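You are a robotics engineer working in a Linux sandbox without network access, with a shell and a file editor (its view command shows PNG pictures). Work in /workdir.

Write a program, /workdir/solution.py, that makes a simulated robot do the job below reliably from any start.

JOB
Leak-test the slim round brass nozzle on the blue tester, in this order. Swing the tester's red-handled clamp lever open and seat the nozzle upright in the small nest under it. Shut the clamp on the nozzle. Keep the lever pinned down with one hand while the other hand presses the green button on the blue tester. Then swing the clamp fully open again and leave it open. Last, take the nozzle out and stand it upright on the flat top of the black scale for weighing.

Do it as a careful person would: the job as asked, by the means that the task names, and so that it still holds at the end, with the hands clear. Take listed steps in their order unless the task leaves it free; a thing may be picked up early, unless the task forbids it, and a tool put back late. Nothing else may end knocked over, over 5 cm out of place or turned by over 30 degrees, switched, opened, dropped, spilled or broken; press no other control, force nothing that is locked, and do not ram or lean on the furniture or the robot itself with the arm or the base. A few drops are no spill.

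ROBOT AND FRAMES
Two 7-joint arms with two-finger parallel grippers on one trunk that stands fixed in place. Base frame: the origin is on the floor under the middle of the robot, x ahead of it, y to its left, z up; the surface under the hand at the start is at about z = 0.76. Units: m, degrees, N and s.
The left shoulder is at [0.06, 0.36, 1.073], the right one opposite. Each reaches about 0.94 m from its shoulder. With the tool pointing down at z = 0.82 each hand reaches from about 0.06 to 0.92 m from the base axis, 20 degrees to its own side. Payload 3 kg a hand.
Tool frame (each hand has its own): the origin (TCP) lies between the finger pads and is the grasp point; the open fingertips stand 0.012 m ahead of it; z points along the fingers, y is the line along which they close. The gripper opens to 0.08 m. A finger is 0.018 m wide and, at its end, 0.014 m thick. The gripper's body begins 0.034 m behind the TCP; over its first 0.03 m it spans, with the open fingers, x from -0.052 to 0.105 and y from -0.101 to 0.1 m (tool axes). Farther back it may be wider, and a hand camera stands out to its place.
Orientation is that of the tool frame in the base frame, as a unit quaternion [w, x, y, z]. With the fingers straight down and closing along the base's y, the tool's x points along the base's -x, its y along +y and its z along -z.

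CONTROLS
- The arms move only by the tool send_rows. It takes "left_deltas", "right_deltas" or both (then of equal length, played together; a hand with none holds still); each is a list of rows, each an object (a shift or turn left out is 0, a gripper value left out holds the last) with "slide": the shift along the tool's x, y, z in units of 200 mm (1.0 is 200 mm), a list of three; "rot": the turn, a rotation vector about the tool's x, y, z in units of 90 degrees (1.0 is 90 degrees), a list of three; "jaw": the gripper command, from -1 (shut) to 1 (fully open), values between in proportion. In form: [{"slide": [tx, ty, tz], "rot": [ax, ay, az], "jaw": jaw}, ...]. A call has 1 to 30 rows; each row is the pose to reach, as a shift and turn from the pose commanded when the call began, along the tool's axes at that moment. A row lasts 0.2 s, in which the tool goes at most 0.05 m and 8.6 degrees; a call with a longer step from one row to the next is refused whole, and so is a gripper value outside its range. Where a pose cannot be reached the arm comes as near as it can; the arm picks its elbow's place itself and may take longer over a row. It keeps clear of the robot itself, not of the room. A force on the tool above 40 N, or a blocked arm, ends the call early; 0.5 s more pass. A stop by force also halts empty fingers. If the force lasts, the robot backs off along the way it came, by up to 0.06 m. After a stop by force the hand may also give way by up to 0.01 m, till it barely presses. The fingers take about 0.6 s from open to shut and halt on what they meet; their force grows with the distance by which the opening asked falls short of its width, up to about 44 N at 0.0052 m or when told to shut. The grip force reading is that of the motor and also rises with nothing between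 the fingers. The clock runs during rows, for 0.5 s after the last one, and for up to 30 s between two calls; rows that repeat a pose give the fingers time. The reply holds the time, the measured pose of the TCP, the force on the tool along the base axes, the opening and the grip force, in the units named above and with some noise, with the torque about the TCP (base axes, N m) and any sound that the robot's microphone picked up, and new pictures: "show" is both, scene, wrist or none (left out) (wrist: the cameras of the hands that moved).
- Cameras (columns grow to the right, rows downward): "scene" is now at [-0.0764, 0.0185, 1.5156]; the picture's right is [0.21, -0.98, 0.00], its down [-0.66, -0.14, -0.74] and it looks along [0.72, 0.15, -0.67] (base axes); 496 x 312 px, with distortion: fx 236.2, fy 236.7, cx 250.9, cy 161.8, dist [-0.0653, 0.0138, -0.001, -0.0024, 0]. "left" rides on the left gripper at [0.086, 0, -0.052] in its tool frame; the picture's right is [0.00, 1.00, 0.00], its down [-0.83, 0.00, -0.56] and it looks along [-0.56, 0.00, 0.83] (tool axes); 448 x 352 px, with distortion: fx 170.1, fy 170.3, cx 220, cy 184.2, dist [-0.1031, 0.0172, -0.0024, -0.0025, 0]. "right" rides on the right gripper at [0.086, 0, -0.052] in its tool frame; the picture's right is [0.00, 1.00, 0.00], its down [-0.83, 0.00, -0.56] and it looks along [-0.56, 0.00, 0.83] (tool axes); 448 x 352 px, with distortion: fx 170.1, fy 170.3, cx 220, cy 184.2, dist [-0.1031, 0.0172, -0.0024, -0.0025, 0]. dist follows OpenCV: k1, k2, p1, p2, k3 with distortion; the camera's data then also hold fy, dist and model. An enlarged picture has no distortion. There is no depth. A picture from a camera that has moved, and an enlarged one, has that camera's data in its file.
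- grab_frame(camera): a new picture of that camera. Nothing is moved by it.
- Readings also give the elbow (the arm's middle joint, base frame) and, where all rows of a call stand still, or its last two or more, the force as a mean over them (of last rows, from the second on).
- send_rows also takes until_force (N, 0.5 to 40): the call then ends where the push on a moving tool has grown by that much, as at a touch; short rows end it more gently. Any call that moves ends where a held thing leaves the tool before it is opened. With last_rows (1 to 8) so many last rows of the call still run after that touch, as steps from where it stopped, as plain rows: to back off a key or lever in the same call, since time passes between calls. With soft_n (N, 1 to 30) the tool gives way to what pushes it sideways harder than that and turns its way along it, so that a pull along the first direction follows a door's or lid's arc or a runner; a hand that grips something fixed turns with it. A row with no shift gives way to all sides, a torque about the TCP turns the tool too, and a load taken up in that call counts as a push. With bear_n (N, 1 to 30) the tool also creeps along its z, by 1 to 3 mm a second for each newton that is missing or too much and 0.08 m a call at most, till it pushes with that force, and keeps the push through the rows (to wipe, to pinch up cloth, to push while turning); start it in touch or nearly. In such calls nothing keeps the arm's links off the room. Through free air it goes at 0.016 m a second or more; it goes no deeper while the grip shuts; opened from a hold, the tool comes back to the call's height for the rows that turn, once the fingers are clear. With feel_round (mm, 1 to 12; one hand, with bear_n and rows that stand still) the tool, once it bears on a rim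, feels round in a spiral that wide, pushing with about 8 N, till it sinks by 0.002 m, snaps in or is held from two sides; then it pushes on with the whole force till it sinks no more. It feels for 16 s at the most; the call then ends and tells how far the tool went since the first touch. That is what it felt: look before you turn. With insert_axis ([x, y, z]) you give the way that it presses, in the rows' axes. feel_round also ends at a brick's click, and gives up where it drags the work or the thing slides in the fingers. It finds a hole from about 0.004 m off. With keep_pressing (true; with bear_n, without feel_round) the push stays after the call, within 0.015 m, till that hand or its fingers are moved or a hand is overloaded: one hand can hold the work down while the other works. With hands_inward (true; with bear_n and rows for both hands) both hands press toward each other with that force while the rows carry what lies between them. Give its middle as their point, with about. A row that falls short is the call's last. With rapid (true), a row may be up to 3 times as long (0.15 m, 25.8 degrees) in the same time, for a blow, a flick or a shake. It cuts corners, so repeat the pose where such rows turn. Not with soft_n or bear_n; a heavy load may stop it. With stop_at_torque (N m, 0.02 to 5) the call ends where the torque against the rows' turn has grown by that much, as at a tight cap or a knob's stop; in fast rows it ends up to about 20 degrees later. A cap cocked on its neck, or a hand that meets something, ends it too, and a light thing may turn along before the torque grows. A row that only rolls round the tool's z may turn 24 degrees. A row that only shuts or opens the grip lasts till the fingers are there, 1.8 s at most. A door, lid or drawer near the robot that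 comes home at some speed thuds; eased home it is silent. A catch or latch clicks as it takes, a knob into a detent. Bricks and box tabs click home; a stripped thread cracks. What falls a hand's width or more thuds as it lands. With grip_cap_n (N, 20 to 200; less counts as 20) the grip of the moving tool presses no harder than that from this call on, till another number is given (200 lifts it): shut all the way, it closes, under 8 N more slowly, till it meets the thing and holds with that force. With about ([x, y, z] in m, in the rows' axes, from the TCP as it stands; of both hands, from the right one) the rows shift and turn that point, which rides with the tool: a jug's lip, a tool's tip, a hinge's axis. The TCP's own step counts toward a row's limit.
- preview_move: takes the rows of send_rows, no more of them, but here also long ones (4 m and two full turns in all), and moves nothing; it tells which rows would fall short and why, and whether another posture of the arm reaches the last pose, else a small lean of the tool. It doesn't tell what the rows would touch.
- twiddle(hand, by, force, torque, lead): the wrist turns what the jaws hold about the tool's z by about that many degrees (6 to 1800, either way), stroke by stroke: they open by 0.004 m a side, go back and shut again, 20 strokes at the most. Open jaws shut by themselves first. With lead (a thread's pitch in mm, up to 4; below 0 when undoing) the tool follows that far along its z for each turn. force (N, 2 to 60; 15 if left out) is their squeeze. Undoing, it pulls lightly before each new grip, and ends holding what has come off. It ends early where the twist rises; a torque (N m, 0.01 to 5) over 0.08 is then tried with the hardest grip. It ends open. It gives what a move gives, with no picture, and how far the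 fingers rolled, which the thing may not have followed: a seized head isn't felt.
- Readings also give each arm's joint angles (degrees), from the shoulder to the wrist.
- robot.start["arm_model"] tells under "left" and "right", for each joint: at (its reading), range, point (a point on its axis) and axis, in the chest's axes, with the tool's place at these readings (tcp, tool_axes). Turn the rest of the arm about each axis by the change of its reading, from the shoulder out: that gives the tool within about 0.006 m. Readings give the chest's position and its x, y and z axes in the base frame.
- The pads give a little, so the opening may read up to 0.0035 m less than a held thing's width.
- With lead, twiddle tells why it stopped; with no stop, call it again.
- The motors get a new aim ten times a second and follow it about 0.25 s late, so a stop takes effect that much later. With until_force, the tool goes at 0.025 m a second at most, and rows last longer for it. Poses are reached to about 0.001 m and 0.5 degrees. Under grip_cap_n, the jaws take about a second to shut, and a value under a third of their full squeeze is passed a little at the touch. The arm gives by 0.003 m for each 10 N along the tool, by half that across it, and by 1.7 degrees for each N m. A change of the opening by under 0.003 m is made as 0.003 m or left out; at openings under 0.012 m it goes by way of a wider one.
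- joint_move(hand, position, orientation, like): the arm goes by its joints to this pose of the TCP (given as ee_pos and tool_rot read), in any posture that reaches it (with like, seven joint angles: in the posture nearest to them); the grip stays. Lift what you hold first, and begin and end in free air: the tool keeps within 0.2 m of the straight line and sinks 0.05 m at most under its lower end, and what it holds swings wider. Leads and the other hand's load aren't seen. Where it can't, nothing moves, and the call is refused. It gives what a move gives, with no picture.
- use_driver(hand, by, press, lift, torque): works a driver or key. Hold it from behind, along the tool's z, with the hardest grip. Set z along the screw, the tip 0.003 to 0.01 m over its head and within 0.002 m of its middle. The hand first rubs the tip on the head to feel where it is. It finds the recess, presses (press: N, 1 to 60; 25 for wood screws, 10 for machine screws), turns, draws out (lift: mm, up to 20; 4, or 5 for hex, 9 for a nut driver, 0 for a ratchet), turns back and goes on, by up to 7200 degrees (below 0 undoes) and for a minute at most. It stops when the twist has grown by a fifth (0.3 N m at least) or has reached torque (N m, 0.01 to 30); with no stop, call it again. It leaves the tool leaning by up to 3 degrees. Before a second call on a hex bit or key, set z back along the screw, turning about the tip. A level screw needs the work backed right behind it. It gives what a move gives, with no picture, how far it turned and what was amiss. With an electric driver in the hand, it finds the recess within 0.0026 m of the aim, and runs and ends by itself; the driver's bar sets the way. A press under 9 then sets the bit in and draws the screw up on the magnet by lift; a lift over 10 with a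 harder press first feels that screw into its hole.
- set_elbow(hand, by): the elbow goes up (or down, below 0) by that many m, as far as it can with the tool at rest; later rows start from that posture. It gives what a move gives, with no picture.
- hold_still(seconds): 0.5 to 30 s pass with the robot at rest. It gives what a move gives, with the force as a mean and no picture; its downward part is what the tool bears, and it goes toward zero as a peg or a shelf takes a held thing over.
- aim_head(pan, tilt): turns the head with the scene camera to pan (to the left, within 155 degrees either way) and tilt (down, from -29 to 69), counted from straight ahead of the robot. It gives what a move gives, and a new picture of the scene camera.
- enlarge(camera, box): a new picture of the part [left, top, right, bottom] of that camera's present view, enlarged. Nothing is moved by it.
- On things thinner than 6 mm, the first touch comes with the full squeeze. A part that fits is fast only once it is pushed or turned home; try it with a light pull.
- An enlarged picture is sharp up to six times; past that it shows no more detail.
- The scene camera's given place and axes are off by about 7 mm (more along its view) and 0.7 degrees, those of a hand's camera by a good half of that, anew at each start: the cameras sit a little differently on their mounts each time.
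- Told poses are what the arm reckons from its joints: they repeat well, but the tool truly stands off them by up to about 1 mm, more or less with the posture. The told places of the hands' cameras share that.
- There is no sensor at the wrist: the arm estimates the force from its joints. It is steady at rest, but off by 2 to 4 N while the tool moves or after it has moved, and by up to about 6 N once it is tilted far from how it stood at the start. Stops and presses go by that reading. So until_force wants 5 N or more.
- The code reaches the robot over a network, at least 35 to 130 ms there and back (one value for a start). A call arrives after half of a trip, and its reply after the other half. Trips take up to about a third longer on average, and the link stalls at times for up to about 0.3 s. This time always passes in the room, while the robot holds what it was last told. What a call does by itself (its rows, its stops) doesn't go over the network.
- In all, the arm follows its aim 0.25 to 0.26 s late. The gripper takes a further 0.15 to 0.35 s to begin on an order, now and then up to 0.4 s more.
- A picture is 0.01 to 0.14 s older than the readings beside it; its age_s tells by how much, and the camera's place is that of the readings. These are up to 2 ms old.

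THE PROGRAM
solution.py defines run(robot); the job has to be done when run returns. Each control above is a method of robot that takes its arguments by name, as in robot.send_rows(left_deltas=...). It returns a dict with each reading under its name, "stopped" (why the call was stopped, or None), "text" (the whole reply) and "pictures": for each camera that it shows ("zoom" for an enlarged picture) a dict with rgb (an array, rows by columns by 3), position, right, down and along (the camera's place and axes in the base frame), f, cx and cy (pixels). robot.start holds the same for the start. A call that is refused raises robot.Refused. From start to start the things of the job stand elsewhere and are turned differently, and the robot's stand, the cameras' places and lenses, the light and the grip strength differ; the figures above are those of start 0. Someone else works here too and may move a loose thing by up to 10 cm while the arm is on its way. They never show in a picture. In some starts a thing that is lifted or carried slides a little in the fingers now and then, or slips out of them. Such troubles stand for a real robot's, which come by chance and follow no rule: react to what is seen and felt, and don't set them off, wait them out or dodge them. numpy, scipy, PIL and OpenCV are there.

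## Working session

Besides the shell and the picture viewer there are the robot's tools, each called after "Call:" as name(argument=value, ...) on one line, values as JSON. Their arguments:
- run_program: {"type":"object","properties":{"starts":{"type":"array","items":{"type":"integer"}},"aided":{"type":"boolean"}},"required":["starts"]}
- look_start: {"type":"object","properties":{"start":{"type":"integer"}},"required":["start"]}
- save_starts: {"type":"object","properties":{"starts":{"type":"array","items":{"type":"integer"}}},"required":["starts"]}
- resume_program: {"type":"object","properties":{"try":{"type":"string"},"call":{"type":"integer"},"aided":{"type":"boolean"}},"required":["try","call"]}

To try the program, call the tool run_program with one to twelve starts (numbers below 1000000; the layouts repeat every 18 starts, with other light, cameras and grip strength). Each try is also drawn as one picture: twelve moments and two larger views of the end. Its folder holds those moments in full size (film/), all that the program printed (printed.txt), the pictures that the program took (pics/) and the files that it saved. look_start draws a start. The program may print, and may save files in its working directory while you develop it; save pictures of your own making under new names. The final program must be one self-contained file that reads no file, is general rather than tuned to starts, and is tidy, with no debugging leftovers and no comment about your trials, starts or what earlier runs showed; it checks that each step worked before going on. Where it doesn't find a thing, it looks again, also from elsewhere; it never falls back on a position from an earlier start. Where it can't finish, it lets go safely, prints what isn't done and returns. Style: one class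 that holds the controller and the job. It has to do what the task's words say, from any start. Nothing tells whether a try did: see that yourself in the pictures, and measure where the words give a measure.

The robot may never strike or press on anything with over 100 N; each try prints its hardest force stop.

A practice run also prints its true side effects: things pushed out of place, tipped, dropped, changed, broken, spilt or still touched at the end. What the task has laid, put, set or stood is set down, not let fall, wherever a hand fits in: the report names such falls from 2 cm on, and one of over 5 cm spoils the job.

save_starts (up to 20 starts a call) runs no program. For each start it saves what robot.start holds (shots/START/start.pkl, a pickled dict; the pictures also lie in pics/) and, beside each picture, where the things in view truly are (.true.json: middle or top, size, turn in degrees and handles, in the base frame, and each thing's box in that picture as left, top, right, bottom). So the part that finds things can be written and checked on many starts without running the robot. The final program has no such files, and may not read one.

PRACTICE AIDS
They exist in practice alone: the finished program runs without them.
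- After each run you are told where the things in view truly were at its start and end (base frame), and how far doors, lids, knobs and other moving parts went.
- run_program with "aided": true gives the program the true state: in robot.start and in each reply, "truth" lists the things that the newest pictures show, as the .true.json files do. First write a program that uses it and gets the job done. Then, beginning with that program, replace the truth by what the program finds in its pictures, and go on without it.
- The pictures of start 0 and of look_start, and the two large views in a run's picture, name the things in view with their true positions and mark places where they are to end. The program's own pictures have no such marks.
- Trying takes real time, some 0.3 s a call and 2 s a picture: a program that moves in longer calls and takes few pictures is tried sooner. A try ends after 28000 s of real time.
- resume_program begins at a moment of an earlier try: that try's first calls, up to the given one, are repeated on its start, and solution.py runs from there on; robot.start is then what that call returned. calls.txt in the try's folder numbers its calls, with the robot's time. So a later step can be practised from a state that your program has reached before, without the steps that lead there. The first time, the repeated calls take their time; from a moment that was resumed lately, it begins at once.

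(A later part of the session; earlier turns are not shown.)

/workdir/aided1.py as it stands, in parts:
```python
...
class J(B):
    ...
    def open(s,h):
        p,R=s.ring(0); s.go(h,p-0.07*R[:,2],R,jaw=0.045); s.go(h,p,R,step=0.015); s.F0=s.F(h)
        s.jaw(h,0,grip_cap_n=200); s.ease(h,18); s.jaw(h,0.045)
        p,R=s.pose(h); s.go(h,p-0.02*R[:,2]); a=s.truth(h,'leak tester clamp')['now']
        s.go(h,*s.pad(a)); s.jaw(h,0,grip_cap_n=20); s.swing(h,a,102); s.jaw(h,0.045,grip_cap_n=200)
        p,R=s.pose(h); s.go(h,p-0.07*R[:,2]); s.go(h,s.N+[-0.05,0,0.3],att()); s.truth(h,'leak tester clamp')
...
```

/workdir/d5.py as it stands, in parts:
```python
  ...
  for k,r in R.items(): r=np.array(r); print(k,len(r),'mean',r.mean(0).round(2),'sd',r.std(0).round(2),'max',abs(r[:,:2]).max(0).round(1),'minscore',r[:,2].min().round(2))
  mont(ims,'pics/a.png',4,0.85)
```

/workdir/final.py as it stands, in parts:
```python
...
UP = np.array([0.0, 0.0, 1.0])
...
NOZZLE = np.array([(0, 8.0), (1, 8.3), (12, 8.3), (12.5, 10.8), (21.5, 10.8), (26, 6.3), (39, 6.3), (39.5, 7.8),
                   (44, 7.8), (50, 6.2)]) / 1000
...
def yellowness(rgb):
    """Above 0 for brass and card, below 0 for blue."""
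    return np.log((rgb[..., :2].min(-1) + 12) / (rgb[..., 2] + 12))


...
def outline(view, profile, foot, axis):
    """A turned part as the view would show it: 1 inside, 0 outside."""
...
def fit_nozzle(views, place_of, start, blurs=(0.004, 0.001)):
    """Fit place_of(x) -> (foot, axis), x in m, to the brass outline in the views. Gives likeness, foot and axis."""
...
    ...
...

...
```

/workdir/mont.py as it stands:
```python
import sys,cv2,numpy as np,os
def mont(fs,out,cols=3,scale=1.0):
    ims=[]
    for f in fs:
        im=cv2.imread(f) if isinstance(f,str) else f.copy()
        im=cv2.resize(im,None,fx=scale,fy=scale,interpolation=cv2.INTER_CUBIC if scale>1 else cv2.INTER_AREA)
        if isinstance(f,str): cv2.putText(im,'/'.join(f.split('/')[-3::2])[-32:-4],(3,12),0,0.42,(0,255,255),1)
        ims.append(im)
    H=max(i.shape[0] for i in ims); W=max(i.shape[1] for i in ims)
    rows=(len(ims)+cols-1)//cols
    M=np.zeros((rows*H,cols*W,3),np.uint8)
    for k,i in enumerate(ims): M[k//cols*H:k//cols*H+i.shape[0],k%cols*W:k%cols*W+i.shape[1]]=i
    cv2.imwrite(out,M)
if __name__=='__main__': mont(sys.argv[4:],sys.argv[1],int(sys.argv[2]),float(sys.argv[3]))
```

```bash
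        options = dict(initial_simplex=np.vstack([x, x + np.eye(len(x)) * blur]), xatol=blur / 20, fatol=np.inf)
        x = minimize(lambda y: -sum(map(np.vdot, masks(y), edges)), x, method="Nelder-Mead", options=options).x
    likeness = []
    for mask, seen, scale in zip(masks(x), brass, scales):
        near = cv2.GaussianBlur(mask, (0, 0), 0.002 * scale + 1) > 0.01
        likeness.append(cv2.matchTemplate(seen[near], mask[near], cv2.TM_CCOEFF_NORMED).item() if near.any() else 0)
    return (np.mean(likeness), *place_of(x))


def likeliest(fits):
    return max(fits, key=lambda fit: fit[0])


def loose_place(foot, axis):
    """A nozzle's place as a function of shifts in x and y and, where given, of a turn, a rise and a slope."""
    def place_of(x):
        dx, dy, yaw, dz, slope = np.pad(x, (0, 5 - len(x)))
        new = turn("z", 2000 * yaw) @ axis + 35 * slope * UP
        new /= np.linalg.norm(new)
        return foot + 0.025 * (axis - new) + [dx, dy, dz], new
    return place_of


class LeakTest:
    """The controller and the job. A step that doesn't work raises RuntimeError."""

    def __init__(self, robot):
        self.robot = robot
        self.state = robot.start
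        self.frame = np.zeros(4)    # the tester's x, y, z and yaw in the base frame
        self.mounts = {camera: np.zeros(6) for camera in ("scene", *SIDES)}
        self.angle = 0.0            # of the lever
        self.scale = None           # its box
        self.carton = -1.0
        self.nozzle = None          # foot and axis where it was last seen
        self.held = None            # foot and axis in the tool frame while it is in the fingers
        self.hand = "left"          # the hand that handles the nozzle

    # ------------------------------------------------------------ readings

    def local(self, point):
        return (point - self.frame[:3]) @ turn("z", self.frame[3])

    def tool_axes(self, hand):
        return turn("z", -self.frame[3]) @ Rotation.from_quat(np.roll(self.state[hand + "_tool_rot"], -1)).as_matrix()

    def pose(self, hand):
        axes = self.tool_axes(hand)
        yaw, lean = np.degrees(np.arctan2([-axes[0, 1], -axes[2, 0]], [axes[1, 1], -axes[2, 2]]))
        return np.array([*self.local(self.state[hand + "_ee_pos"]), self.wrist_yaw(hand, yaw), lean])

    @staticmethod
    def wrist_yaw(hand, yaw):
        """The same direction, counted within the turn that this wrist can make."""
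        middle = -85 * SIDES[hand]
        return (yaw - middle + 180) % 360 - 180 + middle

    def force(self, hand):
        return self.state[hand + "_force"] @ turn("z", self.frame[3])

    def stretch(self, hand, place):
        """The level distance of a place from the hand's shoulder."""
        return np.linalg.norm(place[:2] - self.local([0.06, 0.36 * SIDES[hand], 0])[:2])

    def view(self, camera, picture):
        """A picture with its camera's corrected place and axes."""
        axes = np.transpose([picture["right"], picture["down"], picture["along"]])
        mount = self.mounts[camera]
        lens = [[picture["f"], 0, picture["cx"]], [0, picture.get("fy", picture["f"]), picture["cy"]], [0, 0, 1]]
        return dict(camera=camera, picture=picture, rgb=picture["rgb"], lens=np.array(lens, float),
                    dist=picture.get("dist", np.zeros(5)), at=self.local(picture["position"] + axes @ mount[:3]),
                    axes=turn("z", -self.frame[3]) @ axes @ Rotation.from_rotvec(mount[3:]).as_matrix())

    def look(self, camera):
        picture = self.robot.grab_frame(camera=camera)["pictures"][camera]
        return self.view(camera, dict(picture, rgb=np.float32(picture["rgb"])))

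    def zoom(self, view, place, radius):
        """An enlarged view of what lies round a place."""
        size = np.array(view["rgb"].shape[1::-1])
        middle = project(view, place)
        half = np.abs(project(view, place + radius * np.eye(3)) - middle).max()
        half = np.clip(half, size[1] / 12, size[1] / 2 - 1)
        middle = np.clip(middle, half, size - half)
        box = [int(edge) for edge in (*middle - half, *middle + half)]
        picture = self.robot.enlarge(camera=view["camera"], box=box)["pictures"]["zoom"]
        return self.view(view["camera"], dict(picture, rgb=np.float32(picture["rgb"])))

    # ------------------------------------------------------------ moving

    def rows(self, hand, poses):
        here, axes = self.pose(hand), self.tool_axes(hand)
        return [{"slide": ((pose - here)[:3] @ axes / 0.2).tolist(),
                 "rot": (Rotation.from_matrix(axes.T @ attitude(pose)).as_rotvec(degrees=True) / 90).tolist()}
                for pose in poses]

    def send(self, hand, rows, **options):
        """Play rows. Tells whether they ended at a touch that was asked for; any other stop is raised."""
        self.state = self.robot.send_rows(**{hand + "_deltas": rows}, **options)
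        stop = self.state["stopped"]
        if stop and not ("until_force" in options and "asked" in stop):
            raise RuntimeError(f"the {hand} arm stopped: {stop}")
        return bool(stop)

    def move(self, hand, *stops, step=0.035, slack=0.008, **options):
        """Go through the stops and come to rest at the last, or at a touch if until_force is given."""
        poses = [*spaced([self.pose(hand), *stops], step)[1:]]
        poses += poses[-1:] * 3
        for first in range(0, len(poses), 30):
            if self.send(hand, self.rows(hand, poses[first:first + 30]), **options):
                return True
            if np.linalg.norm((self.pose(hand) - poses[:first + 30][-1])[:3]) > slack:
                raise RuntimeError(f"the {hand} arm fell short")
        return False

    def grip(self, hand, opening, cap=200):
        self.send(hand, [{"jaw": opening / 0.04 - 1}] * 2, grip_cap_n=cap)
        return self.state[hand + "_opening"]

    def ground(self, points, margin=0.0, extra=()):
        """The height of whatever stands on the bench within margin of each point."""
        tip = handle_point(self.angle)
        front = min(tip[0] - 0.02, 0.075)
        boxes = [*FIXTURES, *extra, *filter(None, [self.scale]), (0, self.carton - 0.49, 1, 0.5, 0.095, 0),
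                 ((front + 0.15) / 2, -0.005, (0.15 - front) / 2, 0.028, tip[2] + 0.02, 0)]
        tops = [np.where(np.all(np.abs((points[..., :2] - box[:2]) @ turn("z", box[5])[:2, :2]) - margin < box[2:4], -1),
                         box[4], TABLE) for box in boxes]
        return np.max(tops, 0)

    def headroom(self, poses, body, margin, extra=()):
        """How high points that ride with the tool stay over the bench, at each pose."""
        points = poses[:, None, :3] + body @ attitude(poses).transpose(0, 2, 1)
        return np.min(points[..., 2] - self.ground(points, margin, extra), 1)

    def travel(self, hand, goal):
        """Take the empty hand to a pose, over whatever is in the way."""
        poses = spaced([self.pose(hand), goal], 0.01)
        nozzle = [(*self.nozzle[0][:2], 0.012, 0.012, self.nozzle[0][2] + 0.05, 0)] if self.nozzle else []
        poses[:, 2] += np.maximum(0.02 - self.headroom(poses, hand_points(0.05), 0.02, nozzle), 0)
        self.move(hand, *poses, goal, step=0.03)

    def park(self):
        for hand, side in SIDES.items():
            rest = np.array([*self.local([0.48, 0.39 * side, 1.15]), -self.frame[3], 0])
            if np.linalg.norm((self.pose(hand) - rest)[:3]) > 0.02:
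                self.travel(hand, rest)

    # ------------------------------------------------------------ finding the tester

    def find_tester(self):
        """Set the frame roughly, from a blue patch that bears the labels. Gives the view that shows them."""
        for pan, tilt in ((0, 52), (0, 42), (-25, 48), (25, 48)):
            self.state = self.robot.aim_head(pan=pan, tilt=tilt)
            scene = self.look("scene")
            grid = lattice((0.45, 0.7), 0.005) + [0.6, 0, TABLE_HEIGHT - TABLE]
            blue = cv2.blur(np.clip(-yellowness(colours(scene, grid)), 0, 0.8), (57, 41))
            for patch in peaks(grid, blue, 0.2, 3):
                view = self.zoom(scene, patch, 0.2)
                likeness, origin, yaw = likeliest(
                    (*match_labels(view, LABELS, 0.08, 0.0015, patch - turn("z", yaw) @ [*PLATE[:2], 0], yaw), yaw)
                    for yaw in range(-60, 61, 3))
                if likeness > 0.55:
                    self.frame = np.append(origin, yaw)
                    return view
        raise RuntimeError("the blue tester is not to be seen")

    def adjust(self, views):
        """Fit the frame and the cameras' mounts to the labels. Gives the camera of each view that showed them."""
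        sightings = [(view, label_rays(self.view(view["camera"], view["picture"]))) for view in views]
        spread = np.array([(5, 5, 8, 12, 12, 12), (3, 3, 4, 7, 7, 7), (3, 3, 4, 7, 7, 7)]).ravel() / 1000

        def misses(x):
            self.frame, self.mounts = x[:4], dict(zip(self.mounts, x[4:].reshape(3, 6)))
            found = [x[4:] / spread, [(x[2] + TABLE - TABLE_HEIGHT) / 0.002]]
            for view, pairs in sightings:
                view = self.view(view["camera"], view["picture"])
                found += [(at_height(view["at"], view["axes"] @ ray, 0) - place) / 0.0005 for place, ray in pairs]
            return np.concatenate(found)

        start = np.concatenate([self.frame, *self.mounts.values()])
        misses(least_squares(misses, start, loss="soft_l1", x_scale="jac").x)
        return [view["camera"] for view, pairs in sightings if pairs]

    def survey(self):
        self.park()
        views = [self.find_tester()]
        self.adjust(views)
        for hand, poses in SURVEY.items():
            for aside in ((0, 0, 0), (0.015, 0.01, 0.03)):
                for pose in poses:
                    self.travel(hand, shifted(pose, aside))
                    views.append(self.look(hand))
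                    cameras = self.adjust(views)
                if cameras.count(hand) >= 3:
                    break
            else:
                raise RuntimeError(f"the {hand} camera can't make out the tester's labels")
            self.park()

    # ------------------------------------------------------------ the clamp

    def see_lever(self, camera):
        for _ in range(2):
            view = self.look(camera)
            angle = lever_angle(self.zoom(view, PIVOT + [-0.06, 0, 0.09], 0.15) if camera == "scene" else view)
            if angle is not None:
                self.angle = float(np.clip(angle, 0, OPEN_ANGLE))
                return
            camera = "left" if camera == "scene" else "scene"
        raise RuntimeError("the red handle is not to be seen")

    def ease_lever(self, opening):
        """Take the lever through its spring in small steps that follow the side forces."""
        ring = ring_pose(self.angle if self.angle > 6 else 0)
        self.grip("left", 0.045)
        self.travel("left", backed(ring, 0.07))
        self.move("left", ring, step=0.012)
        unloaded = self.force("left")
        self.grip("left", 0)
        for _ in range(30):
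            pose = self.pose("left")
            arm = (backed(pose, 0.017)[:3] - PIVOT) * [1, 0, 1]
            tangent = np.cross([0, 1, 0], arm) / np.linalg.norm(arm)
            angle = np.degrees(np.arctan2(arm[2], -arm[0])) - 3
            force = self.force("left") - unloaded
            pull = -force @ tangent
            if angle > FREE_ANGLE - 1 if opening else angle < 2 and pull < 6:
                break
            if opening:
                by = min(5, FREE_ANGLE - angle) if angle > 7 else 2 if angle < 1 and pull < 10 else 1.2
            else:
                by = 12 - angle if angle > 13 else -1.2
            lean = np.clip(-(angle + 9 + by * (angle > 7)) - pose[4], -6, 6)
            shift = turn("y", by) @ arm - arm + (force + pull * tangent) * 0.00012
            self.send("left", self.rows("left", [pose + np.array([*shift, 0, lean]) * k / 3 for k in (1, 2, 3, 3, 3)]))
        self.grip("left", 0.045)
        self.move("left", backed(self.pose("left"), 0.07), step=0.02)
        self.see_lever("left")

    def swing_lever(self, angle):
        self.grip("left", 0.045)
        self.travel("left", backed(pinch_pose(self.angle), 0.06))
        self.move("left", pinch_pose(self.angle), step=0.015)
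        if self.grip("left", 0, cap=20) < 0.015:
            raise RuntimeError("the fingers missed the handle")
        self.move("left", *map(pinch_pose, np.linspace(self.angle, angle, 30)), step=0.017, slack=0.015)
        if self.state["left_opening"] < 0.015:
            raise RuntimeError("the handle slipped from the fingers")
        self.angle = min(angle, OPEN_ANGLE)
        self.grip("left", 0.045)
        self.move("left", backed(self.pose("left"), 0.06), step=0.02)

    def open_clamp(self):
        self.park()
        self.see_lever("scene")
        if self.angle < FREE_ANGLE - 6:
            self.ease_lever(opening=True)
        if self.angle < FREE_ANGLE - 6:
            raise RuntimeError("the lever sprang shut again")
        self.swing_lever(OPEN_ANGLE + 2)
        self.park()
        self.see_lever("scene")
        if self.angle < OPEN_ANGLE - 5:
            raise RuntimeError("the lever isn't fully open")

    def shut_clamp(self):
        if self.angle > FREE_ANGLE + 6:
            self.swing_lever(FREE_ANGLE)
        self.see_lever("left")
        if self.angle > FREE_ANGLE + 6:
            raise RuntimeError("the lever didn't come along")
        if self.angle > 3:
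            self.ease_lever(opening=False)
        if self.angle > 3:
            raise RuntimeError("the lever isn't shut")

    def lamp_light(self):
        view = self.look("right")
        return np.array([np.median(colours(view, lamp + lattice((0.003, 0.003), 0.001)).min(-1)) for lamp in LAMPS])

    def run_test(self):
        """Pin the lever with the left hand and press the button with the right, till a result lamp lights."""
        pin = np.array([*handle_point(0) + [0.012, 0, 0.027], -90, 0])
        hover = np.array([*BUTTON + [0, -0.02, 0.08], 90, 12])
        for hand in SIDES:
            self.grip(hand, 0)
        self.travel("left", backed(pin, 0.03))
        self.move("left", pin, step=0.01)
        unloaded = self.force("left")
        self.send("left", [{"slide": [0, 0, 0]}] * 11, bear_n=14, keep_pressing=True)
        self.move("right", shifted(hover, [0, -0.06, 0.12]), hover)
        unlit = self.lamp_light()
        for push in (10, 15):
            if (self.force("left") - unloaded)[2] < 7:
                raise RuntimeError("the left hand isn't pinning the lever")
            self.move("right", shifted(hover, [0, 0.02, -0.055]), step=0.02)
            self.move("right", shifted(hover, [0, 0.02, -0.08]), step=0.0025, until_force=push)
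            self.state = self.robot.hold_still(seconds=1)
            self.move("right", hover, step=0.02)
            for _ in range(5):
                self.state = self.robot.hold_still(seconds=2)
                _, passed, failed = self.lamp_light() > unlit + 50
                if passed or failed:
                    print("The tester shows", "PASS." if passed else "FAIL.")
                    self.move("right", shifted(hover, [0, -0.06, 0.12]))
                    self.move("left", backed(pin, 0.05), slack=0.03)
                    return
        raise RuntimeError("no result lamp lit")

    # ------------------------------------------------------------ finding the nozzle and the scale

    def identify(self, view, spot):
        """The likeliest way for the nozzle to stand or lie on the bench in line with a spot."""
        fits = [(0, spot, UP)]
        lying = [(turn("z", heading)[:, 0], 0.011) for heading in range(0, 360, 45)]
        for (axis, rise), level in itertools.product([(UP, 0.025), *lying], (TABLE, SCALE_TOP, 0, NEST_TOP)):
            middle = at_height(view["at"], spot - view["at"], level + rise)
            in_nest = level == 0 and axis[2] and np.linalg.norm(middle[:2]) < 0.02
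            if in_nest or level in self.ground(middle + lattice((0.015, 0.015), 0.015)):
                fits.append(fit_nozzle([view], loose_place(middle - 0.025 * axis, axis), [0] * (2 if axis[2] else 3)))
        return likeliest(fits)

    def see_nozzle(self, camera):
        """Look for the nozzle where it was, then anywhere in view. Gives the enlarged view that shows it."""
        whole = self.look(camera)
        last = [self.nozzle[0] + 0.025 * self.nozzle[1]] if self.nozzle else []
        fits = []
        for spot in [*last, *brass_spots(whole, self.carton)]:
            view = self.zoom(whole, spot, 0.045)
            fits.append((*self.identify(view, spot), view))
            if fits[-1][0] > 0.78:
                break
        likeness, foot, axis, view = likeliest(fits)
        if likeness < 0.62:
            return None
        self.nozzle = foot, axis
        return view

    def outlooks(self):
        """Cameras to search with in turn: the head's with the arms parked, then the hands' over the bench."""
        self.park()
        yield "scene"
        for hand, x, y in (("left", -0.05, 0.2), ("left", -0.13, 0.03), ("right", -0.13, -0.12), ("right", 0, -0.14)):
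            self.travel(hand, np.array([x, y, 0.2, -40 * SIDES[hand], 0]))
            yield hand
            self.park()

    def search_bench(self):
        self.park()
        self.carton = carton_side(self.look("scene"))
        self.scale = next(filter(None, (scale_box(self.look(camera)) for camera in self.outlooks())), None)
        if not any(self.see_nozzle(camera) for camera in self.outlooks()):
            raise RuntimeError("the nozzle is not to be seen")

    def pan(self):
        """The middle of the scale's flat top, behind its display."""
        if not self.scale:
            raise RuntimeError("the scale is not to be seen")
        return np.array([*self.scale[:2], SCALE_TOP]) + turn("z", self.scale[5]) @ [0.018, 0, 0]

    def stands_at(self, place, slack):
        foot, axis = self.nozzle
        return axis[2] == 1 and np.linalg.norm(foot - place) < slack and abs(foot[2] - place[2]) < 0.004

    # ------------------------------------------------------------ handling the nozzle

    def choose_grasp(self, goal):
        """The handiest grasp that is free and in reach: hand, pose, opening, and whether it can stand the nozzle up."""
        foot, axis = self.nozzle
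        heading = np.degrees(np.arctan2(axis[1], axis[0]))
        if axis[2] == 1:
            ways = [(abs(yaw) / 600 + abs(lean) / 60, GRIP_HEIGHT, yaw, lean, 0.044, True)
                    for yaw in range(-180, 180, 15) for lean in (0, 15, 27, -25)]
        else:
            ways = [(0, 0.042, heading, -40, 0.036, True), (0.6, 0.02, heading, 0, 0.036, False),
                    (0.9, 0.02, heading + 180, 0, 0.036, False), (1.2, 0.025, heading + 90, 0, 0.066, False),
                    (1.2, 0.025, heading - 90, 0, 0.066, False)]
        grasps = []
        for hand, (cost, along, yaw, lean, opening, standing) in itertools.product(SIDES, ways):
            pose = np.array([*foot + along * axis, self.wrist_yaw(hand, yaw), lean])
            way_in = spaced([backed(pose, 0.05), pose], 0.02)
            rise = max(0.002 - self.headroom(way_in, hand_points(opening), 0.003).min(), 0)
            cramped = self.headroom(way_in, hand_points(opening), 0.025).min() + rise < 0
            cost += abs(self.stretch(hand, pose) - 0.55) + abs(self.stretch(hand, goal) - 0.55) / 2
            cost += 0.2 * cramped + 0.05 * (hand != self.hand) + 0.4 * (self.stretch(hand, goal) > 0.76)
            if rise < (0.012 if standing else 0.007):
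                grasps.append((cost, hand, shifted(pose, rise * UP), opening, standing))
        for _, hand, pose, opening, standing in sorted(grasps, key=lambda grasp: grasp[0])[:20]:
            rows = self.rows(hand, [*np.linspace(self.pose(hand), backed(pose, 0.09), 12)[1:], pose])
            if "every row is in reach" in self.robot.preview_move(**{hand + "_deltas": rows})["text"]:
                return hand, pose, opening, standing
        raise RuntimeError("no hand can get at the nozzle")

    def approach(self, goal):
        """Bring a hand close over the nozzle, following it if it is moved. Gives the grasp."""
        near = False
        for _ in range(8):
            hand, pose, opening, standing = self.choose_grasp(goal)
            if hand != self.hand:
                self.park()
            self.hand, before = hand, self.nozzle
            self.travel(hand, backed(pose, 0.045 if near else 0.09))
            view = self.see_nozzle(hand)
            if not view:
                raise RuntimeError("the nozzle is no longer there")
            same = np.linalg.norm(self.nozzle[0] - before[0]) < 0.008
            if near and same:
                if self.nozzle[1][2] < 1:
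                    self.travel(hand, shifted(backed(pose, 0.07), 0.06 * attitude(pose)[:, 0] * [-1, -1, 0]))
                    aside = self.zoom(self.look(hand), self.nozzle[0] + 0.025 * self.nozzle[1], 0.045)
                    self.nozzle = fit_nozzle([view, aside], loose_place(*self.nozzle), [0] * 5)[1:]
                grasp = self.choose_grasp(goal)
                if grasp[0] == hand:
                    return grasp[1:]
            near = True
        raise RuntimeError("the nozzle doesn't keep still")

    def pick(self, pose, opening):
        self.grip(self.hand, opening)
        self.travel(self.hand, backed(pose, 0.045))
        self.move(self.hand, pose, step=0.005, until_force=8)
        if np.linalg.norm((self.pose(self.hand) - pose)[:3]) > 0.004:
            raise RuntimeError("the fingers met something on the way to the nozzle")
        if self.grip(self.hand, 0) < 0.008:
            raise RuntimeError("the fingers closed on nothing")
        foot, axis = self.nozzle
        if axis[2] == 1:
            view = self.zoom(self.look(self.hand), foot + 0.025 * axis, 0.04)
            foot = fit_nozzle([view], loose_place(foot, axis), [0, 0])[1]
        axes = self.tool_axes(self.hand)
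        self.held = (foot - self.pose(self.hand)[:3]) @ axes, axis @ axes

    def held_foot(self):
        return self.pose(self.hand)[:3] + self.tool_axes(self.hand) @ self.held[0]

    def check_hold(self):
        """See whether the nozzle has slid or tipped in the fingers. Gives the view that shows it."""
        tcp, axes = self.pose(self.hand)[:3], self.tool_axes(self.hand)
        foot, axis = self.held
        view = self.zoom(self.look(self.hand), tcp + axes @ (foot + 0.012 * axis), 0.045)

        def place_of(x):
            tipped = turn("y", 2000 * x[1]) @ axis
            return tcp + axes @ (foot + foot @ axis * (tipped - axis) - x[0] * tipped + [0, x[2], 0]), axes @ tipped

        fits = [fit_nozzle([view], place_of, [0, 0, 0])]
        if fits[0][0] < 0.8:
            fits += [fit_nozzle([view], place_of, [slid, tip, 0]) for slid in (0, 0.008, 0.016) for tip in (-0.015, 0, 0.015)]
        likeness, foot, axis = likeliest(fits)
        if likeness > 0.6:
            self.held = (foot - tcp) @ axes, axis @ axes
        if likeness <= 0.6 or self.state[self.hand + "_opening"] < 0.008 or (tcp - foot) @ axis > GRIP_HEIGHT + 0.011:
            raise RuntimeError("the nozzle has slipped in the fingers")
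        return view

    def standing_pose(self, place):
        """The pose in which the held nozzle is upright with its foot at a place."""
        foot, axis = self.held
        pose = np.array([*place, 0, np.degrees(np.arctan2(-axis[0], -axis[2]))])
        return shifted(pose, -attitude(pose) @ foot)

    def skimming(self, poses):
        """The same poses at the height that takes the held nozzle and the hand just over the bench."""
        body = np.vstack([hand_points(self.state[self.hand + "_opening"]), *rings(NOZZLE, *self.held)[:, ::4]])
        return poses + np.outer(0.011 - self.headroom(poses, body, 0.012), [0, 0, 1, 0, 0])

    def carry(self, goal, watch):
        """Take the nozzle by the lowest way to just over a pose, with a look at it after each rise."""
        here = self.pose(self.hand)
        corners = [(x, y, 0) for x in (here[0], goal[0], -0.13) for y in (here[1], goal[1])]
        ways = [[here, goal]] + [[here, (*corner, *here[3:]), (*corner, *goal[3:]), goal] for corner in corners]
        routes = [self.skimming(spaced(np.multiply(way, [1, 1, 0, 1, 1]), 0.004)) for way in ways]
        route = min(routes, key=lambda poses: np.sum((poses[:, 2] - self.ground(poses)) ** 4))
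        for leg in np.split(route, np.flatnonzero(np.diff(route[:-1, 2], prepend=-1) > 0.006) + 1):
            self.move(self.hand, *self.skimming(leg), step=0.012)
            if watch:
                self.check_hold()

    def lower(self):
        """Lower the held nozzle till it bears. Gives the height of its foot."""
        pose = self.pose(self.hand)
        self.move(self.hand, [*pose[:2], TABLE + 0.01, *pose[3:]], step=0.002, until_force=6)
        return self.held_foot()[2]

    def put_in_nest(self):
        self.carry(self.standing_pose(np.zeros(3)), watch=True)
        for _ in range(4):
            hole = nest_hole(self.check_hold())
            over = (np.zeros(3) if hole is None else hole) + (NEST_TOP + 0.011) * UP
            miss = np.linalg.norm((self.held_foot() - over)[:2])
            self.move(self.hand, self.standing_pose(over), step=0.005)
            if miss < 0.001:
                break
        if self.lower() > NEST_TOP / 2:
            down = (-UP @ self.tool_axes(self.hand)).tolist()
            self.send(self.hand, [{"slide": [0, 0, 0]}] * 5, bear_n=8, feel_round=4, insert_axis=down)

    def put_on(self, place):
        self.carry(self.standing_pose(place), watch=True)
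        if place[2] == SCALE_TOP:
            self.scale = scale_box(self.look(self.hand)) or self.scale
            place = self.pan()
        self.carry(self.standing_pose(place), watch=False)
        self.lower()

    def release(self):
        pose = self.pose(self.hand)
        self.nozzle, self.held = (self.held_foot(), attitude(pose) @ self.held[1]), None
        self.grip(self.hand, min(self.state[self.hand + "_opening"] + 0.025, 0.08))
        self.move(self.hand, backed(pose, 0.045), step=0.012, slack=0.02)

    def bring(self, goal, slack):
        """Make the nozzle stand at goal(). One that lies is first turned handy and stood on the tester's plate."""
        self.search_bench()
        for _ in range(6):
            pose, opening, standing = self.approach(goal())
            if self.stands_at(goal(), slack):
                return
            upright = self.nozzle[1][2] == 1
            self.pick(pose, opening)
            if not standing:
                self.carry(np.array([*LAY_SPOT, 0, 0]), watch=False)
                self.lower()
            elif not upright or self.stretch(self.hand, goal()) > 0.76:
                self.put_on(STAND_SPOT)
            elif goal()[2] == SCALE_TOP:
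                self.put_on(goal())
            else:
                self.put_in_nest()
            self.release()
            if self.see_nozzle(self.hand) and self.stands_at(goal(), slack):
                return
        raise RuntimeError("the nozzle doesn't stand where it should")

    def seat_nozzle(self):
        self.bring(lambda: np.zeros(3), 0.004)
        self.park()

    def weigh_nozzle(self):
        self.bring(self.pan, 0.03)
        self.search_bench()
        if not self.stands_at(self.pan(), 0.045):
            raise RuntimeError("the nozzle doesn't stand on the scale")

    # ------------------------------------------------------------ the job

    def let_go(self):
        """Set down what is held, open the hands and take them clear."""
        if self.held:
            try:
                if self.state[self.hand + "_opening"] > 0.008:
                    self.lower()
            finally:
                self.release()
        for hand in ("right", "left"):
            if self.pose(hand)[2] < 0.3:
                self.grip(hand, max(self.state[hand + "_opening"], 0.04))
                self.move(hand, backed(self.pose(hand), 0.06), step=0.015, slack=0.05)
        self.park()

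    def attempt(self, step, tries):
        """Run a step, starting it afresh after a mishap. Tells whether it worked."""
        for _ in range(tries):
            for action in (step, self.let_go):
                try:
                    action()
                except (RuntimeError, self.robot.Refused) as mishap:
                    print(f"Mishap: {mishap}")
                else:
                    if action == step:
                        return True
        return False

    def run(self):
        steps = [("find the tester", self.survey, 1), ("open the clamp", self.open_clamp, 3),
                 ("seat the nozzle", self.seat_nozzle, 8), ("shut the clamp", self.shut_clamp, 3),
                 ("start the test with the lever pinned", self.run_test, 2), ("reopen the clamp", self.open_clamp, 3),
                 ("stand the nozzle on the scale", self.weigh_nozzle, 8)]
        for index, (_, step, tries) in enumerate(steps):
            if not self.attempt(step, tries):
                print("Not done:", ", ".join(name for name, _, _ in steps[index:]))
                return
        print("Done: the nozzle is tested and stands on the scale, and the clamp is open.")


def run(robot):
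    LeakTest(robot).run()
E
cat > dev.py <<'E'


# ======================= DEV WRAPPER =======================
import pickle, traceback
TR = None
def note(*a): print(*a, file=TR, flush=True)
def fmt(x):
    if isinstance(x, dict): return 'view'
    if isinstance(x, (tuple, list)): return '(' + ' '.join(map(fmt, x)) + ')'
    if isinstance(x, np.ndarray): return str(np.round(x.astype(float), 4).tolist())
    if isinstance(x, (float, np.floating)): return '%.4g' % x
    if callable(x): return 'fn'
    return str(x)
class Rec:
    def __init__(s, r): s.r = r; s.start = r.start; s.Refused = r.Refused; s.truth = None; s.n = 0
    def __getattr__(s, name):
        def call(**k):
            s.n += 1; out = getattr(s.r, name)(**k)
            if name in ('grab_frame', 'enlarge'): s.truth = out.get('truth')
            if name == 'preview_move' and 'every row' not in out['text']: note('    preview', out['text'][:200])
            if 'feel_round' in k: note('    FEEL', out['text'][-400:])
            return out
        return call
def traced(f, name):
    def g(s, *a, **k):
        if name not in QUIET: note(f'>{name}', fmt(a), f'call{s.robot.n}')
        s.tags.append(name)
        try: out = f(s, *a, **k)
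        except Exception as e: note(f'!{name}', repr(e)); raise
        finally: s.tags.pop()
        if name in ('see_nozzle', 'approach'): note(f'<{name}', fmt(out), fmt(s.nozzle), 'TRUE', s.true_nozzle())
        elif name in ('check_hold', 'pick'): note(f'<{name}', fmt(s.held), 'foot', fmt(s.held_foot()), 'TRUE', s.true_nozzle())
        elif name == 'see_lever': note('<lever', s.angle, [t['now'] for t in s.robot.truth or [] if t['name'] == 'leak tester clamp'])
        elif name == 'survey': note('<survey', fmt(s.frame), fmt(list(s.mounts.values())))
        elif name == 'search_bench': note('<search', fmt(s.scale), fmt(s.carton))
        elif out is not None: note(f'<{name}', fmt(out))
        return out
    return g
QUIET = ('identify', 'check_hold', 'adjust', 'lamp_light', 'see_lever', 'choose_grasp', 'see_nozzle')
class Dev(LeakTest):
    def true_nozzle(s):
        return [(fmt(s.local(np.array(t['centre']))), t['tilt']) for t in s.robot.truth or [] if t['name'] == 'brass nozzle']
    def keep(s, v, z):
        s.log.append(dict(tag=s.tags[-1] if s.tags else '', zoom=z, view=dict(v, rgb=v['rgb'].astype(np.uint8), picture=dict(v['picture'], rgb=None)), truth=s.robot.truth, frame=s.frame.copy(), nozzle=s.nozzle, held=s.held, scale=s.scale, carton=s.carton, angle=s.angle, hand=s.hand, state={k: x for k, x in s.state.items() if k not in ('pictures', 'truth', 'arm_model')}))
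        if z: note('    pic', len(s.log) - 1, v['camera'])
        return v
    def look(s, c): return s.keep(LeakTest.look(s, c), False)
    def zoom(s, *a): return s.keep(LeakTest.zoom(s, *a), True)
    def send(s, h, rows, **k):
        try: return LeakTest.send(s, h, rows, **k)
        finally:
            st = s.state; p = s.pose(h)
            note('   ', s.robot.n, h[0], 't', st['t'], (p[:3] * 1000).round(1).tolist(), p[3:].round(1).tolist(), 'F', st[h + '_force'], 'op', st[h + '_opening'], st[h + '_grasp_force'], 'J', np.round(st[h + '_joint angles']).astype(int).tolist(), st['stopped'] or '', st.get('heard', ''))
for _n in ('survey', 'open_clamp', 'shut_clamp', 'ease_lever', 'swing_lever', 'run_test', 'search_bench', 'approach', 'pick', 'carry', 'lower', 'put_in_nest', 'put_on', 'release', 'let_go', 'seat_nozzle', 'weigh_nozzle') + QUIET:
    setattr(Dev, _n, traced(getattr(LeakTest, _n), _n))
_nest_hole = nest_hole
def nest_hole(v):
    out = _nest_hole(v); note('<hole', fmt(out)); return out
def run(robot):
    global TR
    TR = open('trace.txt', 'w'); j = Dev(Rec(robot)); j.log = []; j.tags = []
    try: main(j)
    except Exception: print(traceback.format_exc()[-900:])
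    print('t', j.state['t'], 'calls', j.robot.n); pickle.dump(j.log, open('log2.pkl', 'wb')); TR.close()
def main(j): j.run()
E
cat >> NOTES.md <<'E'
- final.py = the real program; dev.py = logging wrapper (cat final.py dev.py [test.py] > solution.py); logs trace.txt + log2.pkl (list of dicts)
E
python - <<'E'
import final as f, numpy as np, base
for y,l in((0,0),(30,20),(-120,-40)): print(np.allclose(f.attitude([0,0,0,y,l]),base.att(y,l)))
E
cat final.py dev.py > solution.py
```

```text
True
True
True
```

Call:
run_program(starts=[0], aided=true)

```text
start 0: the program ran to its end; ended at 178 s after 135 calls; force stops 0; side effects: none; picture: runs/011_start0/film.png
truly, at the start (base frame, m): leak tester clamp middle [0.582, -0.05, 0.868], turned to -0.0 degrees (shut 0.0, open 100.0); brass nozzle middle [0.396, -0.266, 0.785], turned 7.0 degrees; leak tester nest top [0.585, -0.05, 0.795], turned -90.0 degrees; leak test start button middle [0.565, -0.185, 0.808], slid to -0.0 (shut 0.0, open 0.005); parts scale pan top [0.579, 0.18, 0.778], turned -90.0 degrees; full carton left flap middle [0.422, -0.357, 0.844], turned to 258.0 degrees (shut 0.0, open 240.0); full carton back flap middle [0.596, -0.458, 0.84], turned to 260.0 degrees (shut 0.0, open 240.0)
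truly, at the end (base frame, m): leak tester clamp middle [0.704, -0.05, 0.968], turned to 100.0 degrees (shut 0.0, open 100.0); brass nozzle middle [0.585, -0.05, 0.82], turned 97.0 degrees; leak tester nest top [0.585, -0.05, 0.795], turned -90.0 degrees; leak test start button middle [0.565, -0.185, 0.808], slid to -0.0 (shut 0.0, open 0.005); parts scale pan top [0.579, 0.18, 0.778], turned -90.0 degrees; full carton left flap middle [0.422, -0.357, 0.844], turned to 258.0 degrees (shut 0.0, open 240.0); full carton back flap middle [0.596, -0.458, 0.84], turned to 260.0 degrees (shut 0.0, open 240.0); full carton right flap middle [0.422, -0.559, 0.844], turned to 258.0 degrees (shut 0.0, open 240.0); full carton middle [0.422, -0.458, 0.822], turned -90.0 degrees; brass fitting middle [0.493, -0.39, 0.788], turned -48.0 degrees; brass fitting middle [0.457, -0.39, 0.788], turned -85.0 degrees; brass fitting middle [0.493, -0.424, 0.788], turned -75.0 degrees; brass fitting middle [0.457, -0.424, 0.788], turned -52.0 degrees; brass fitting middle [0.529, -0.39, 0.788], turned -71.0 degrees; brass fitting middle [0.422, -0.39, 0.788], turned -62.0 degrees; brass fitting middle [0.529, -0.424, 0.788], turned -38.0 degrees
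truly, parts that move: leak tester clamp turns from 0 (shut) to 100 (open) degrees: -0 at the start, -0 to 100 on the way, 100 at the end; leak test start button slides from 0 (shut) to 5 (open) mm: -0 at the start, -0 to -0 on the way, -0 at the end; full carton left flap turns from 0 (shut) to 240 (open) degrees: 258 at the start, 258 to 258 on the way, 258 at the end; full carton back flap turns from 0 (shut) to 240 (open) degrees: 260 at the start, 260 to 260 on the way, 260 at the end; full carton right flap turns from 0 (shut) to 240 (open) degrees: 258 at the start, 258 to 258 on the way, 258 at the end; left drawer selector turns from -50 (shut) to 50 (open) degrees: 0 at the start, 0 to 0 on the way, 0 at the end; right drawer selector turns from -50 (shut) to 50 (open) degrees: 0 at the start, 0 to 0 on the way, 0 at the end; index table button slides from 0 (shut) to 5 (open) mm: -0 at the start, -0 to -0 on the way, -0 at the end
Mishap: no hand can get at the nozzle
Mishap: no hand can get at the nozzle
Mishap: no hand can get at the nozzle
Mishap: no hand can get at the nozzle
Mishap: no hand can get at the nozzle
Mishap: no hand can get at the nozzle
Mishap: no hand can get at the nozzle
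Mishap: no hand can get at the nozzle
Not done: seat the nozzle, shut the clamp, start the test with the lever pinned, reopen the clamp, stand the nozzle on the scale
t 170.0 calls 135
```

```bash
cd /workdir && grep -n -v '^    pic' runs/011_start0/trace.txt | cut -c1-190 | sed -n '1,16p;44,112p'
```

```text
1:>survey () call0
2:    1 l t 2.8 [479.5, 389.6, 1150.5] [-0.1, -0.0] F [-1.4, 0.4, -2.8] op 0.08 0.0 J [4, -25, -7, 132, -3, 72, -1]  
3:    2 r t 4.9 [480.0, -389.7, 1149.7] [0.0, -0.0] F [-0.4, 0.4, 1.8] op 0.08 0.0 J [-3, -25, -1, 132, 0, 72, -4]  
5:<adjust (scene)
6:    6 r t 11.8 [-9.6, -100.3, 240.3] [100.1, 5.0] F [-0.7, -0.5, -0.2] op 0.08 0.0 J [17, 4, 4, 120, 6, 56, -82]  
7:<adjust (scene right)
8:    8 r t 14.3 [-0.7, -140.4, 160.6] [80.0, 24.8] F [-0.8, 1.6, 0.5] op 0.08 0.1 J [11, 7, 3, 131, 38, 38, -95]  
9:<adjust (scene right right)
10:    10 r t 17.7 [-9.9, -99.6, 139.8] [30.1, 0.2] F [-1.4, -0.1, 1.1] op 0.08 0.0 J [26, 12, -4, 125, 1, 43, -8]  
11:<adjust (scene right right right)
12:    12 r t 21.2 [-9.7, -99.6, 149.8] [-30.1, -0.2] F [0.0, 1.0, 0.2] op 0.08 0.1 J [31, 11, -9, 125, 2, 45, 51]  
13:<adjust (scene right right right right)
14:    14 r t 25.2 [-103.8, -341.0, 354.3] [0.1, 0.1] F [-0.2, -0.4, 0.7] op 0.08 0.0 J [22, -27, -22, 132, -10, 73, 5]  
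15:    15 l t 31.2 [-67.8, -59.6, 239.8] [-99.6, 5.2] F [-2.3, 2.4, -1.7] op 0.08 0.0 J [32, 19, 15, 100, 0, 59, -54]  
16:<adjust (scene right right right right left)
17:    17 l t 33.9 [-60.2, -84.9, 170.5] [-80.3, 27.8] F [-2.3, 0.7, -1.1] op 0.08 0.1 J [27, 22, 20, 114, 21, 24, -55]  
46:    42 l t 75.1 [-55.5, -3.0, 188.2] [-0.0, -23.9] F [-0.4, 0.0, -0.7] op 0.0448 0.0 J [50, 31, -17, 87, 22, 84, 28]  
47:    43 l t 77.2 [-80.5, 0.2, 198.0] [-0.3, -0.7] F [-1.6, 0.9, -2.1] op 0.0448 0.1 J [61, 15, -19, 112, 7, 55, 38]  
48:    44 l t 79.4 [-80.1, 0.2, 137.7] [0.1, -0.3] F [-1.3, 0.7, -0.1] op 0.0448 0.0 J [60, 20, -18, 114, 8, 47, 37]  
49:    45 l t 81.8 [-80.3, -0.8, 137.7] [-0.1, -0.2] F [-0.9, -1.9, -1.0] op 0.0208 17.3 J [60, 20, -18, 114, 8, 47, 37]  
50:    46 l t 87.3 [144.8, -1.1, 257.7] [-0.2, 41.7] F [-15.0, -0.3, -1.9] op 0.0208 22.5 J [60, 34, -32, 92, -16, 24, 50]  
51:    47 l t 89.1 [144.7, -1.1, 257.8] [-0.2, 41.7] F [-2.7, 1.2, -1.3] op 0.0448 0.0 J [60, 34, -32, 93, -16, 24, 50]  
52:    48 l t 91.1 [109.9, 1.9, 301.7] [0.3, 41.7] F [-2.3, 0.7, -1.1] op 0.0448 0.1 J [66, 26, -36, 98, -20, 28, 53]  
53:    49 l t 96.1 [-104.8, 439.6, 354.1] [-0.2, 0.2] F [-1.0, -0.7, -1.6] op 0.0448 0.0 J [50, -36, -43, 131, -25, 78, 18]  
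55:<lever 99.5 [100.0]
56:>seat_nozzle () call51
57:>search_bench () call51
59:<identify (0.9074 [-0.1889, -0.2151, -0.035] [0.0, 0.0, 1.0])
60:<see_nozzle view ([-0.1889, -0.2151, -0.035] [0.0, 0.0, 1.0]) TRUE [('[-0.1883, -0.2168, -0.0107]', 0)]
61:<search (-0.041 0.226 0.11 0.085 -0.017 0) -0.316
62:>approach ([0.0, 0.0, 0.0]) call55
63:<choose_grasp (left [-0.1889, -0.2151, 0.005, -90.0, 0.0] 0.044 True)
64:    57 l t 104.0 [-187.2, -216.7, 96.9] [-89.8, 0.3] F [-1.9, 1.2, -0.3] op 0.0448 0.0 J [79, 42, -22, 87, 18, 55, -38]  
65:    58 l t 104.8 [-188.5, -214.9, 95.4] [-89.8, -0.2] F [-1.9, 1.1, 1.3] op 0.0448 0.0 J [79, 42, -22, 87, 18, 55, -38]  
67:<identify (0.9295 [-0.1882, -0.2161, -0.035] [0.0, 0.0, 1.0])
68:<see_nozzle view ([-0.1882, -0.2161, -0.035] [0.0, 0.0, 1.0]) TRUE [('[-0.1883, -0.2168, -0.0107]', 0)]
69:<choose_grasp (left [-0.1882, -0.2161, 0.005, -90.0, 0.0] 0.044 True)
70:    62 l t 107.6 [-188.3, -215.8, 49.6] [-90.3, -0.1] F [-2.5, -0.1, 0.3] op 0.0448 0.1 J [79, 46, -22, 87, 20, 51, -40]  
72:<identify (0.8967 [-0.1885, -0.2151, -0.035] [0.0, 0.0, 1.0])
73:<see_nozzle view ([-0.1885, -0.2151, -0.035] [0.0, 0.0, 1.0]) TRUE [('[-0.1883, -0.2168, -0.0107]', 0)]
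74:<choose_grasp (left [-0.1885, -0.2151, 0.005, -90.0, 0.0] 0.044 True)
75:<approach ([-0.1885, -0.2151, 0.005, -90.0, 0.0] 0.044 True) ([-0.1885, -0.2151, -0.035] [0.0, 0.0, 1.0]) TRUE [('[-0.1883, -0.2168, -0.0107]', 0)]
76:>pick ([-0.1885, -0.2151, 0.005, -90.0, 0.0] 0.044) call65
77:    66 l t 109.8 [-188.3, -215.8, 49.7] [-90.3, -0.2] F [-2.4, 0.1, 0.2] op 0.0448 0.1 J [79, 46, -22, 87, 20, 51, -40]  
78:    67 l t 111.2 [-188.2, -215.7, 49.7] [-89.9, 0.4] F [-1.9, 0.0, -0.3] op 0.0448 0.0 J [79, 46, -22, 87, 20, 50, -40]  
79:    68 l t 114.1 [-188.5, -214.9, 5.2] [-89.9, -0.2] F [-2.1, -0.2, -1.3] op 0.0448 0.0 J [78, 51, -20, 86, 21, 47, -40]  
80:    69 l t 115.5 [-188.4, -214.9, 5.3] [-89.9, -0.2] F [-1.9, -0.2, -1.3] op 0.015 44.1 J [78, 51, -20, 86, 21, 47, -40]  
82:<pick ([-0.0001, -0.0001, 0.0403] [0.0042, 0.0014, -1.0]) foot [-0.1885, -0.2148, -0.035] TRUE [('[-0.1883, -0.2168, -0.0107]', 0)]
83:>put_in_nest () call71
84:>carry ([0.0001, 0.0001, 0.0403, 0.0, -0.2429]) call71
85:    72 l t 117.2 [-188.6, -214.7, 16.6] [-89.9, -0.2] F [-1.1, 0.1, -2.8] op 0.015 44.2 J [78, 50, -20, 86, 20, 48, -39]  
87:<check_hold ([-0.001, -0.0001, 0.0405] [0.0267, 0.0014, -0.9996]) foot [-0.1887, -0.2155, -0.0239] TRUE [('[-0.1883, -0.2168, 0.0003]', 0)]
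88:    75 l t 125.0 [-129.6, -0.4, 16.6] [-63.0, -0.4] F [-0.2, 1.6, -1.1] op 0.015 43.4 J [76, 32, -29, 121, 28, 34, -36]  
89:    76 l t 131.6 [-93.8, 1.2, 26.7] [0.1, -0.1] F [-2.0, 1.7, -2.3] op 0.015 44.1 J [84, 39, -41, 115, 39, 40, 18]  
90:    77 l t 132.9 [-91.3, -0.7, 39.0] [0.1, -0.1] F [-1.1, 3.2, -2.0] op 0.015 43.3 J [84, 38, -42, 115, 37, 42, 19]  
92:<check_hold ([-0.0024, 0.0005, 0.0409] [0.0601, 0.0014, -0.9982]) foot [-0.089, -0.0001, -0.0019] TRUE [('[-0.0895, -0.0007, 0.0233]', 0)]
93:    80 l t 134.8 [-88.3, -0.1, 51.4] [0.1, -0.1] F [-1.3, -0.6, -3.4] op 0.015 43.9 J [84, 36, -42, 115, 36, 43, 20]  
95:<check_hold ([-0.0032, 0.0006, 0.0408] [0.0798, 0.0014, -0.9968]) foot [-0.0852, 0.0006, 0.0107] TRUE [('[-0.0865, 0.0003, 0.0353]', 0)]
96:    83 l t 137.2 [-43.7, -0.2, 63.5] [-0.1, -0.2] F [-1.7, 1.3, -2.5] op 0.015 44.0 J [78, 39, -42, 107, 36, 47, 18]  
98:<check_hold ([-0.0033, 0.001, 0.0408] [0.0834, 0.0014, -0.9965]) foot [-0.0406, 0.0006, 0.0227] TRUE [('[-0.0415, 0.0004, 0.0473]', 0)]
99:    86 l t 139.4 [-0.0, 0.3, 63.7] [-0.1, -0.2] F [-1.0, 1.8, -0.9] op 0.015 44.3 J [73, 44, -41, 98, 36, 52, 17]  
101:<check_hold ([-0.0016, 0.0004, 0.0389] [0.0439, 0.0014, -0.999]) foot [0.0014, 0.0009, 0.0248] TRUE [('[0.0025, 0.0004, 0.0483]', 0)]
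103:<check_hold ([-0.0031, 0.0005, 0.0404] [0.0779, 0.0014, -0.997]) foot [0.0029, 0.001, 0.0233] TRUE [('[0.0025, 0.0004, 0.0483]', 0)]
104:<hole [0.0002, -0.0001, 0.0]
105:    91 l t 143.6 [0.7, -0.6, 64.2] [-0.2, -4.7] F [-1.5, 1.1, 0.2] op 0.015 43.5 J [70, 45, -40, 94, 36, 58, 16]  
107:<check_hold ([-0.0026, 0.0007, 0.0407] [0.0652, 0.0014, -0.9979]) foot [-0.0001, 0.0001, 0.0235] TRUE [('[0.0015, -0.0006, 0.0483]', 5)]
108:<hole [0.0001, 0.0, 0.0]
109:    94 l t 146.0 [0.1, -0.6, 63.6] [-0.2, -3.7] F [-0.2, 1.3, -0.2] op 0.015 43.8 J [71, 45, -40, 96, 36, 56, 16]  
110:>lower () call94
111:    95 l t 149.5 [0.5, -0.5, 40.8] [-0.2, -3.7] F [-0.7, -0.2, -1.2] op 0.015 44.2 J [70, 47, -38, 95, 37, 54, 16] stopped in row 15 (left hand): the force on the tool changed by as much
112:<lower 7.312e-05
113:>release () call95
114:    96 l t 150.9 [0.5, -0.5, 40.7] [-0.2, -3.7] F [-0.8, -0.2, -1.5] op 0.04 0.0 J [70, 47, -38, 95, 37, 54, 16]  
115:    97 l t 152.8 [3.1, -1.0, 85.1] [0.4, -3.6] F [-0.7, 1.2, -1.9] op 0.04 0.1 J [71, 43, -40, 95, 34, 58, 18]  
117:<identify (0.7186 [-0.0122, 0.0003, 0.011] [0.9998, 0.0177, 0.0])
119:<identify (0.7112 [-0.0009, 0.0003, 0.0] [0.0, 0.0, 1.0])
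121:<identify (0.5305 [0.1445, -0.0007, -0.024] [0.9957, 0.0924, 0.0])
123:<identify (0.2987 [0.0878, -0.0933, 0.011] [-0.7333, 0.6799, 0.0])
125:<identify (0.717 [-0.001, 0.0004, -0.0] [0.0, 0.0, 1.0])
127:<identify (0.6165 [0.0919, -0.0011, 0.011] [0.998, 0.0636, 0.0])
128:<see_nozzle view ([-0.0122, 0.0003, 0.011] [0.9998, 0.0177, 0.0]) TRUE [('[0.0005, -0.0006, 0.0243]', 0)]
129:>approach ([0.0, 0.0, 0.0]) call104
130:!choose_grasp RuntimeError('no hand can get at the nozzle')
131:!approach RuntimeError('no hand can get at the nozzle')
132:!seat_nozzle RuntimeError('no hand can get at the nozzle')
```

```bash
cd /workdir && cat > lg.py <<'E'
import pickle,glob,sys
from final import *
from mont import mont
def load(run):
    L=pickle.load(open(glob.glob(f'runs/{run}*/log2.pkl')[0],'rb'))
    for e in L: e['view']['rgb']=e['view']['rgb'].astype(np.float32)
    return L
def job(e):
    j=LeakTest(type('R',(),{'start':e['state']}))
    for k in('frame','nozzle','held','scale','carton','angle','hand'): setattr(j,k,e[k])
    return j
def true(e,name='brass nozzle'):
    t=[t for t in e['truth'] or [] if t['name']==name]
    return (job(e).local(np.array(t[0]['centre'])),t[0].get('tilt')) if t else None
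def over(v,place=None,txt='',br=False):
    im=v['rgb'].astype(np.uint8)[...,::-1].copy()
    if br: im=cv2.cvtColor((np.clip(yellowness(v['rgb'])/1.0,0,1)*255).astype(np.uint8),cv2.COLOR_GRAY2BGR)
    if place is not None:
        m=(outline(v,NOZZLE,*place)>0.5).astype(np.uint8)
        cv2.drawContours(im,cv2.findContours(m,cv2.RETR_LIST,cv2.CHAIN_APPROX_NONE)[0],-1,(0,0,255),1)
    cv2.putText(im,txt,(3,18),0,0.6,(0,255,255),2); return im
if __name__=='__main__':
    L=load(sys.argv[1]); mont([over(L[int(i)]['view'],None,i+' '+L[int(i)]['tag']) for i in sys.argv[4:]],'pics/a.png',int(sys.argv[2]),float(sys.argv[3]))
E
python - <<'E'
from lg import *
L=load('011'); ims=[]
idx=[i for i,e in enumerate(L) if e['zoom'] and e['tag'] in('pick','check_hold','see_nozzle') and e['view']['camera']=='left']
print(idx)
sel=[idx[2],idx[5],idx[8],idx[10]]
for br in(0,1):
  for i in sel:
    e=L[i]; v=e['view']; c=true(e)[0]
    q,f,a=fit_nozzle([v],loose_place(c-0.0243*UP,UP),[0,0]); ims.append(over(v,(f,a),f'{i} {q:.2f}',br)[:,90:360])
mont(ims,'pics/a.png',4,1.6)
E
```

```text
[20, 22, 24, 26, 28, 30, 32, 34, 36, 38, 40, 41, 42, 43, 44, 45]
```

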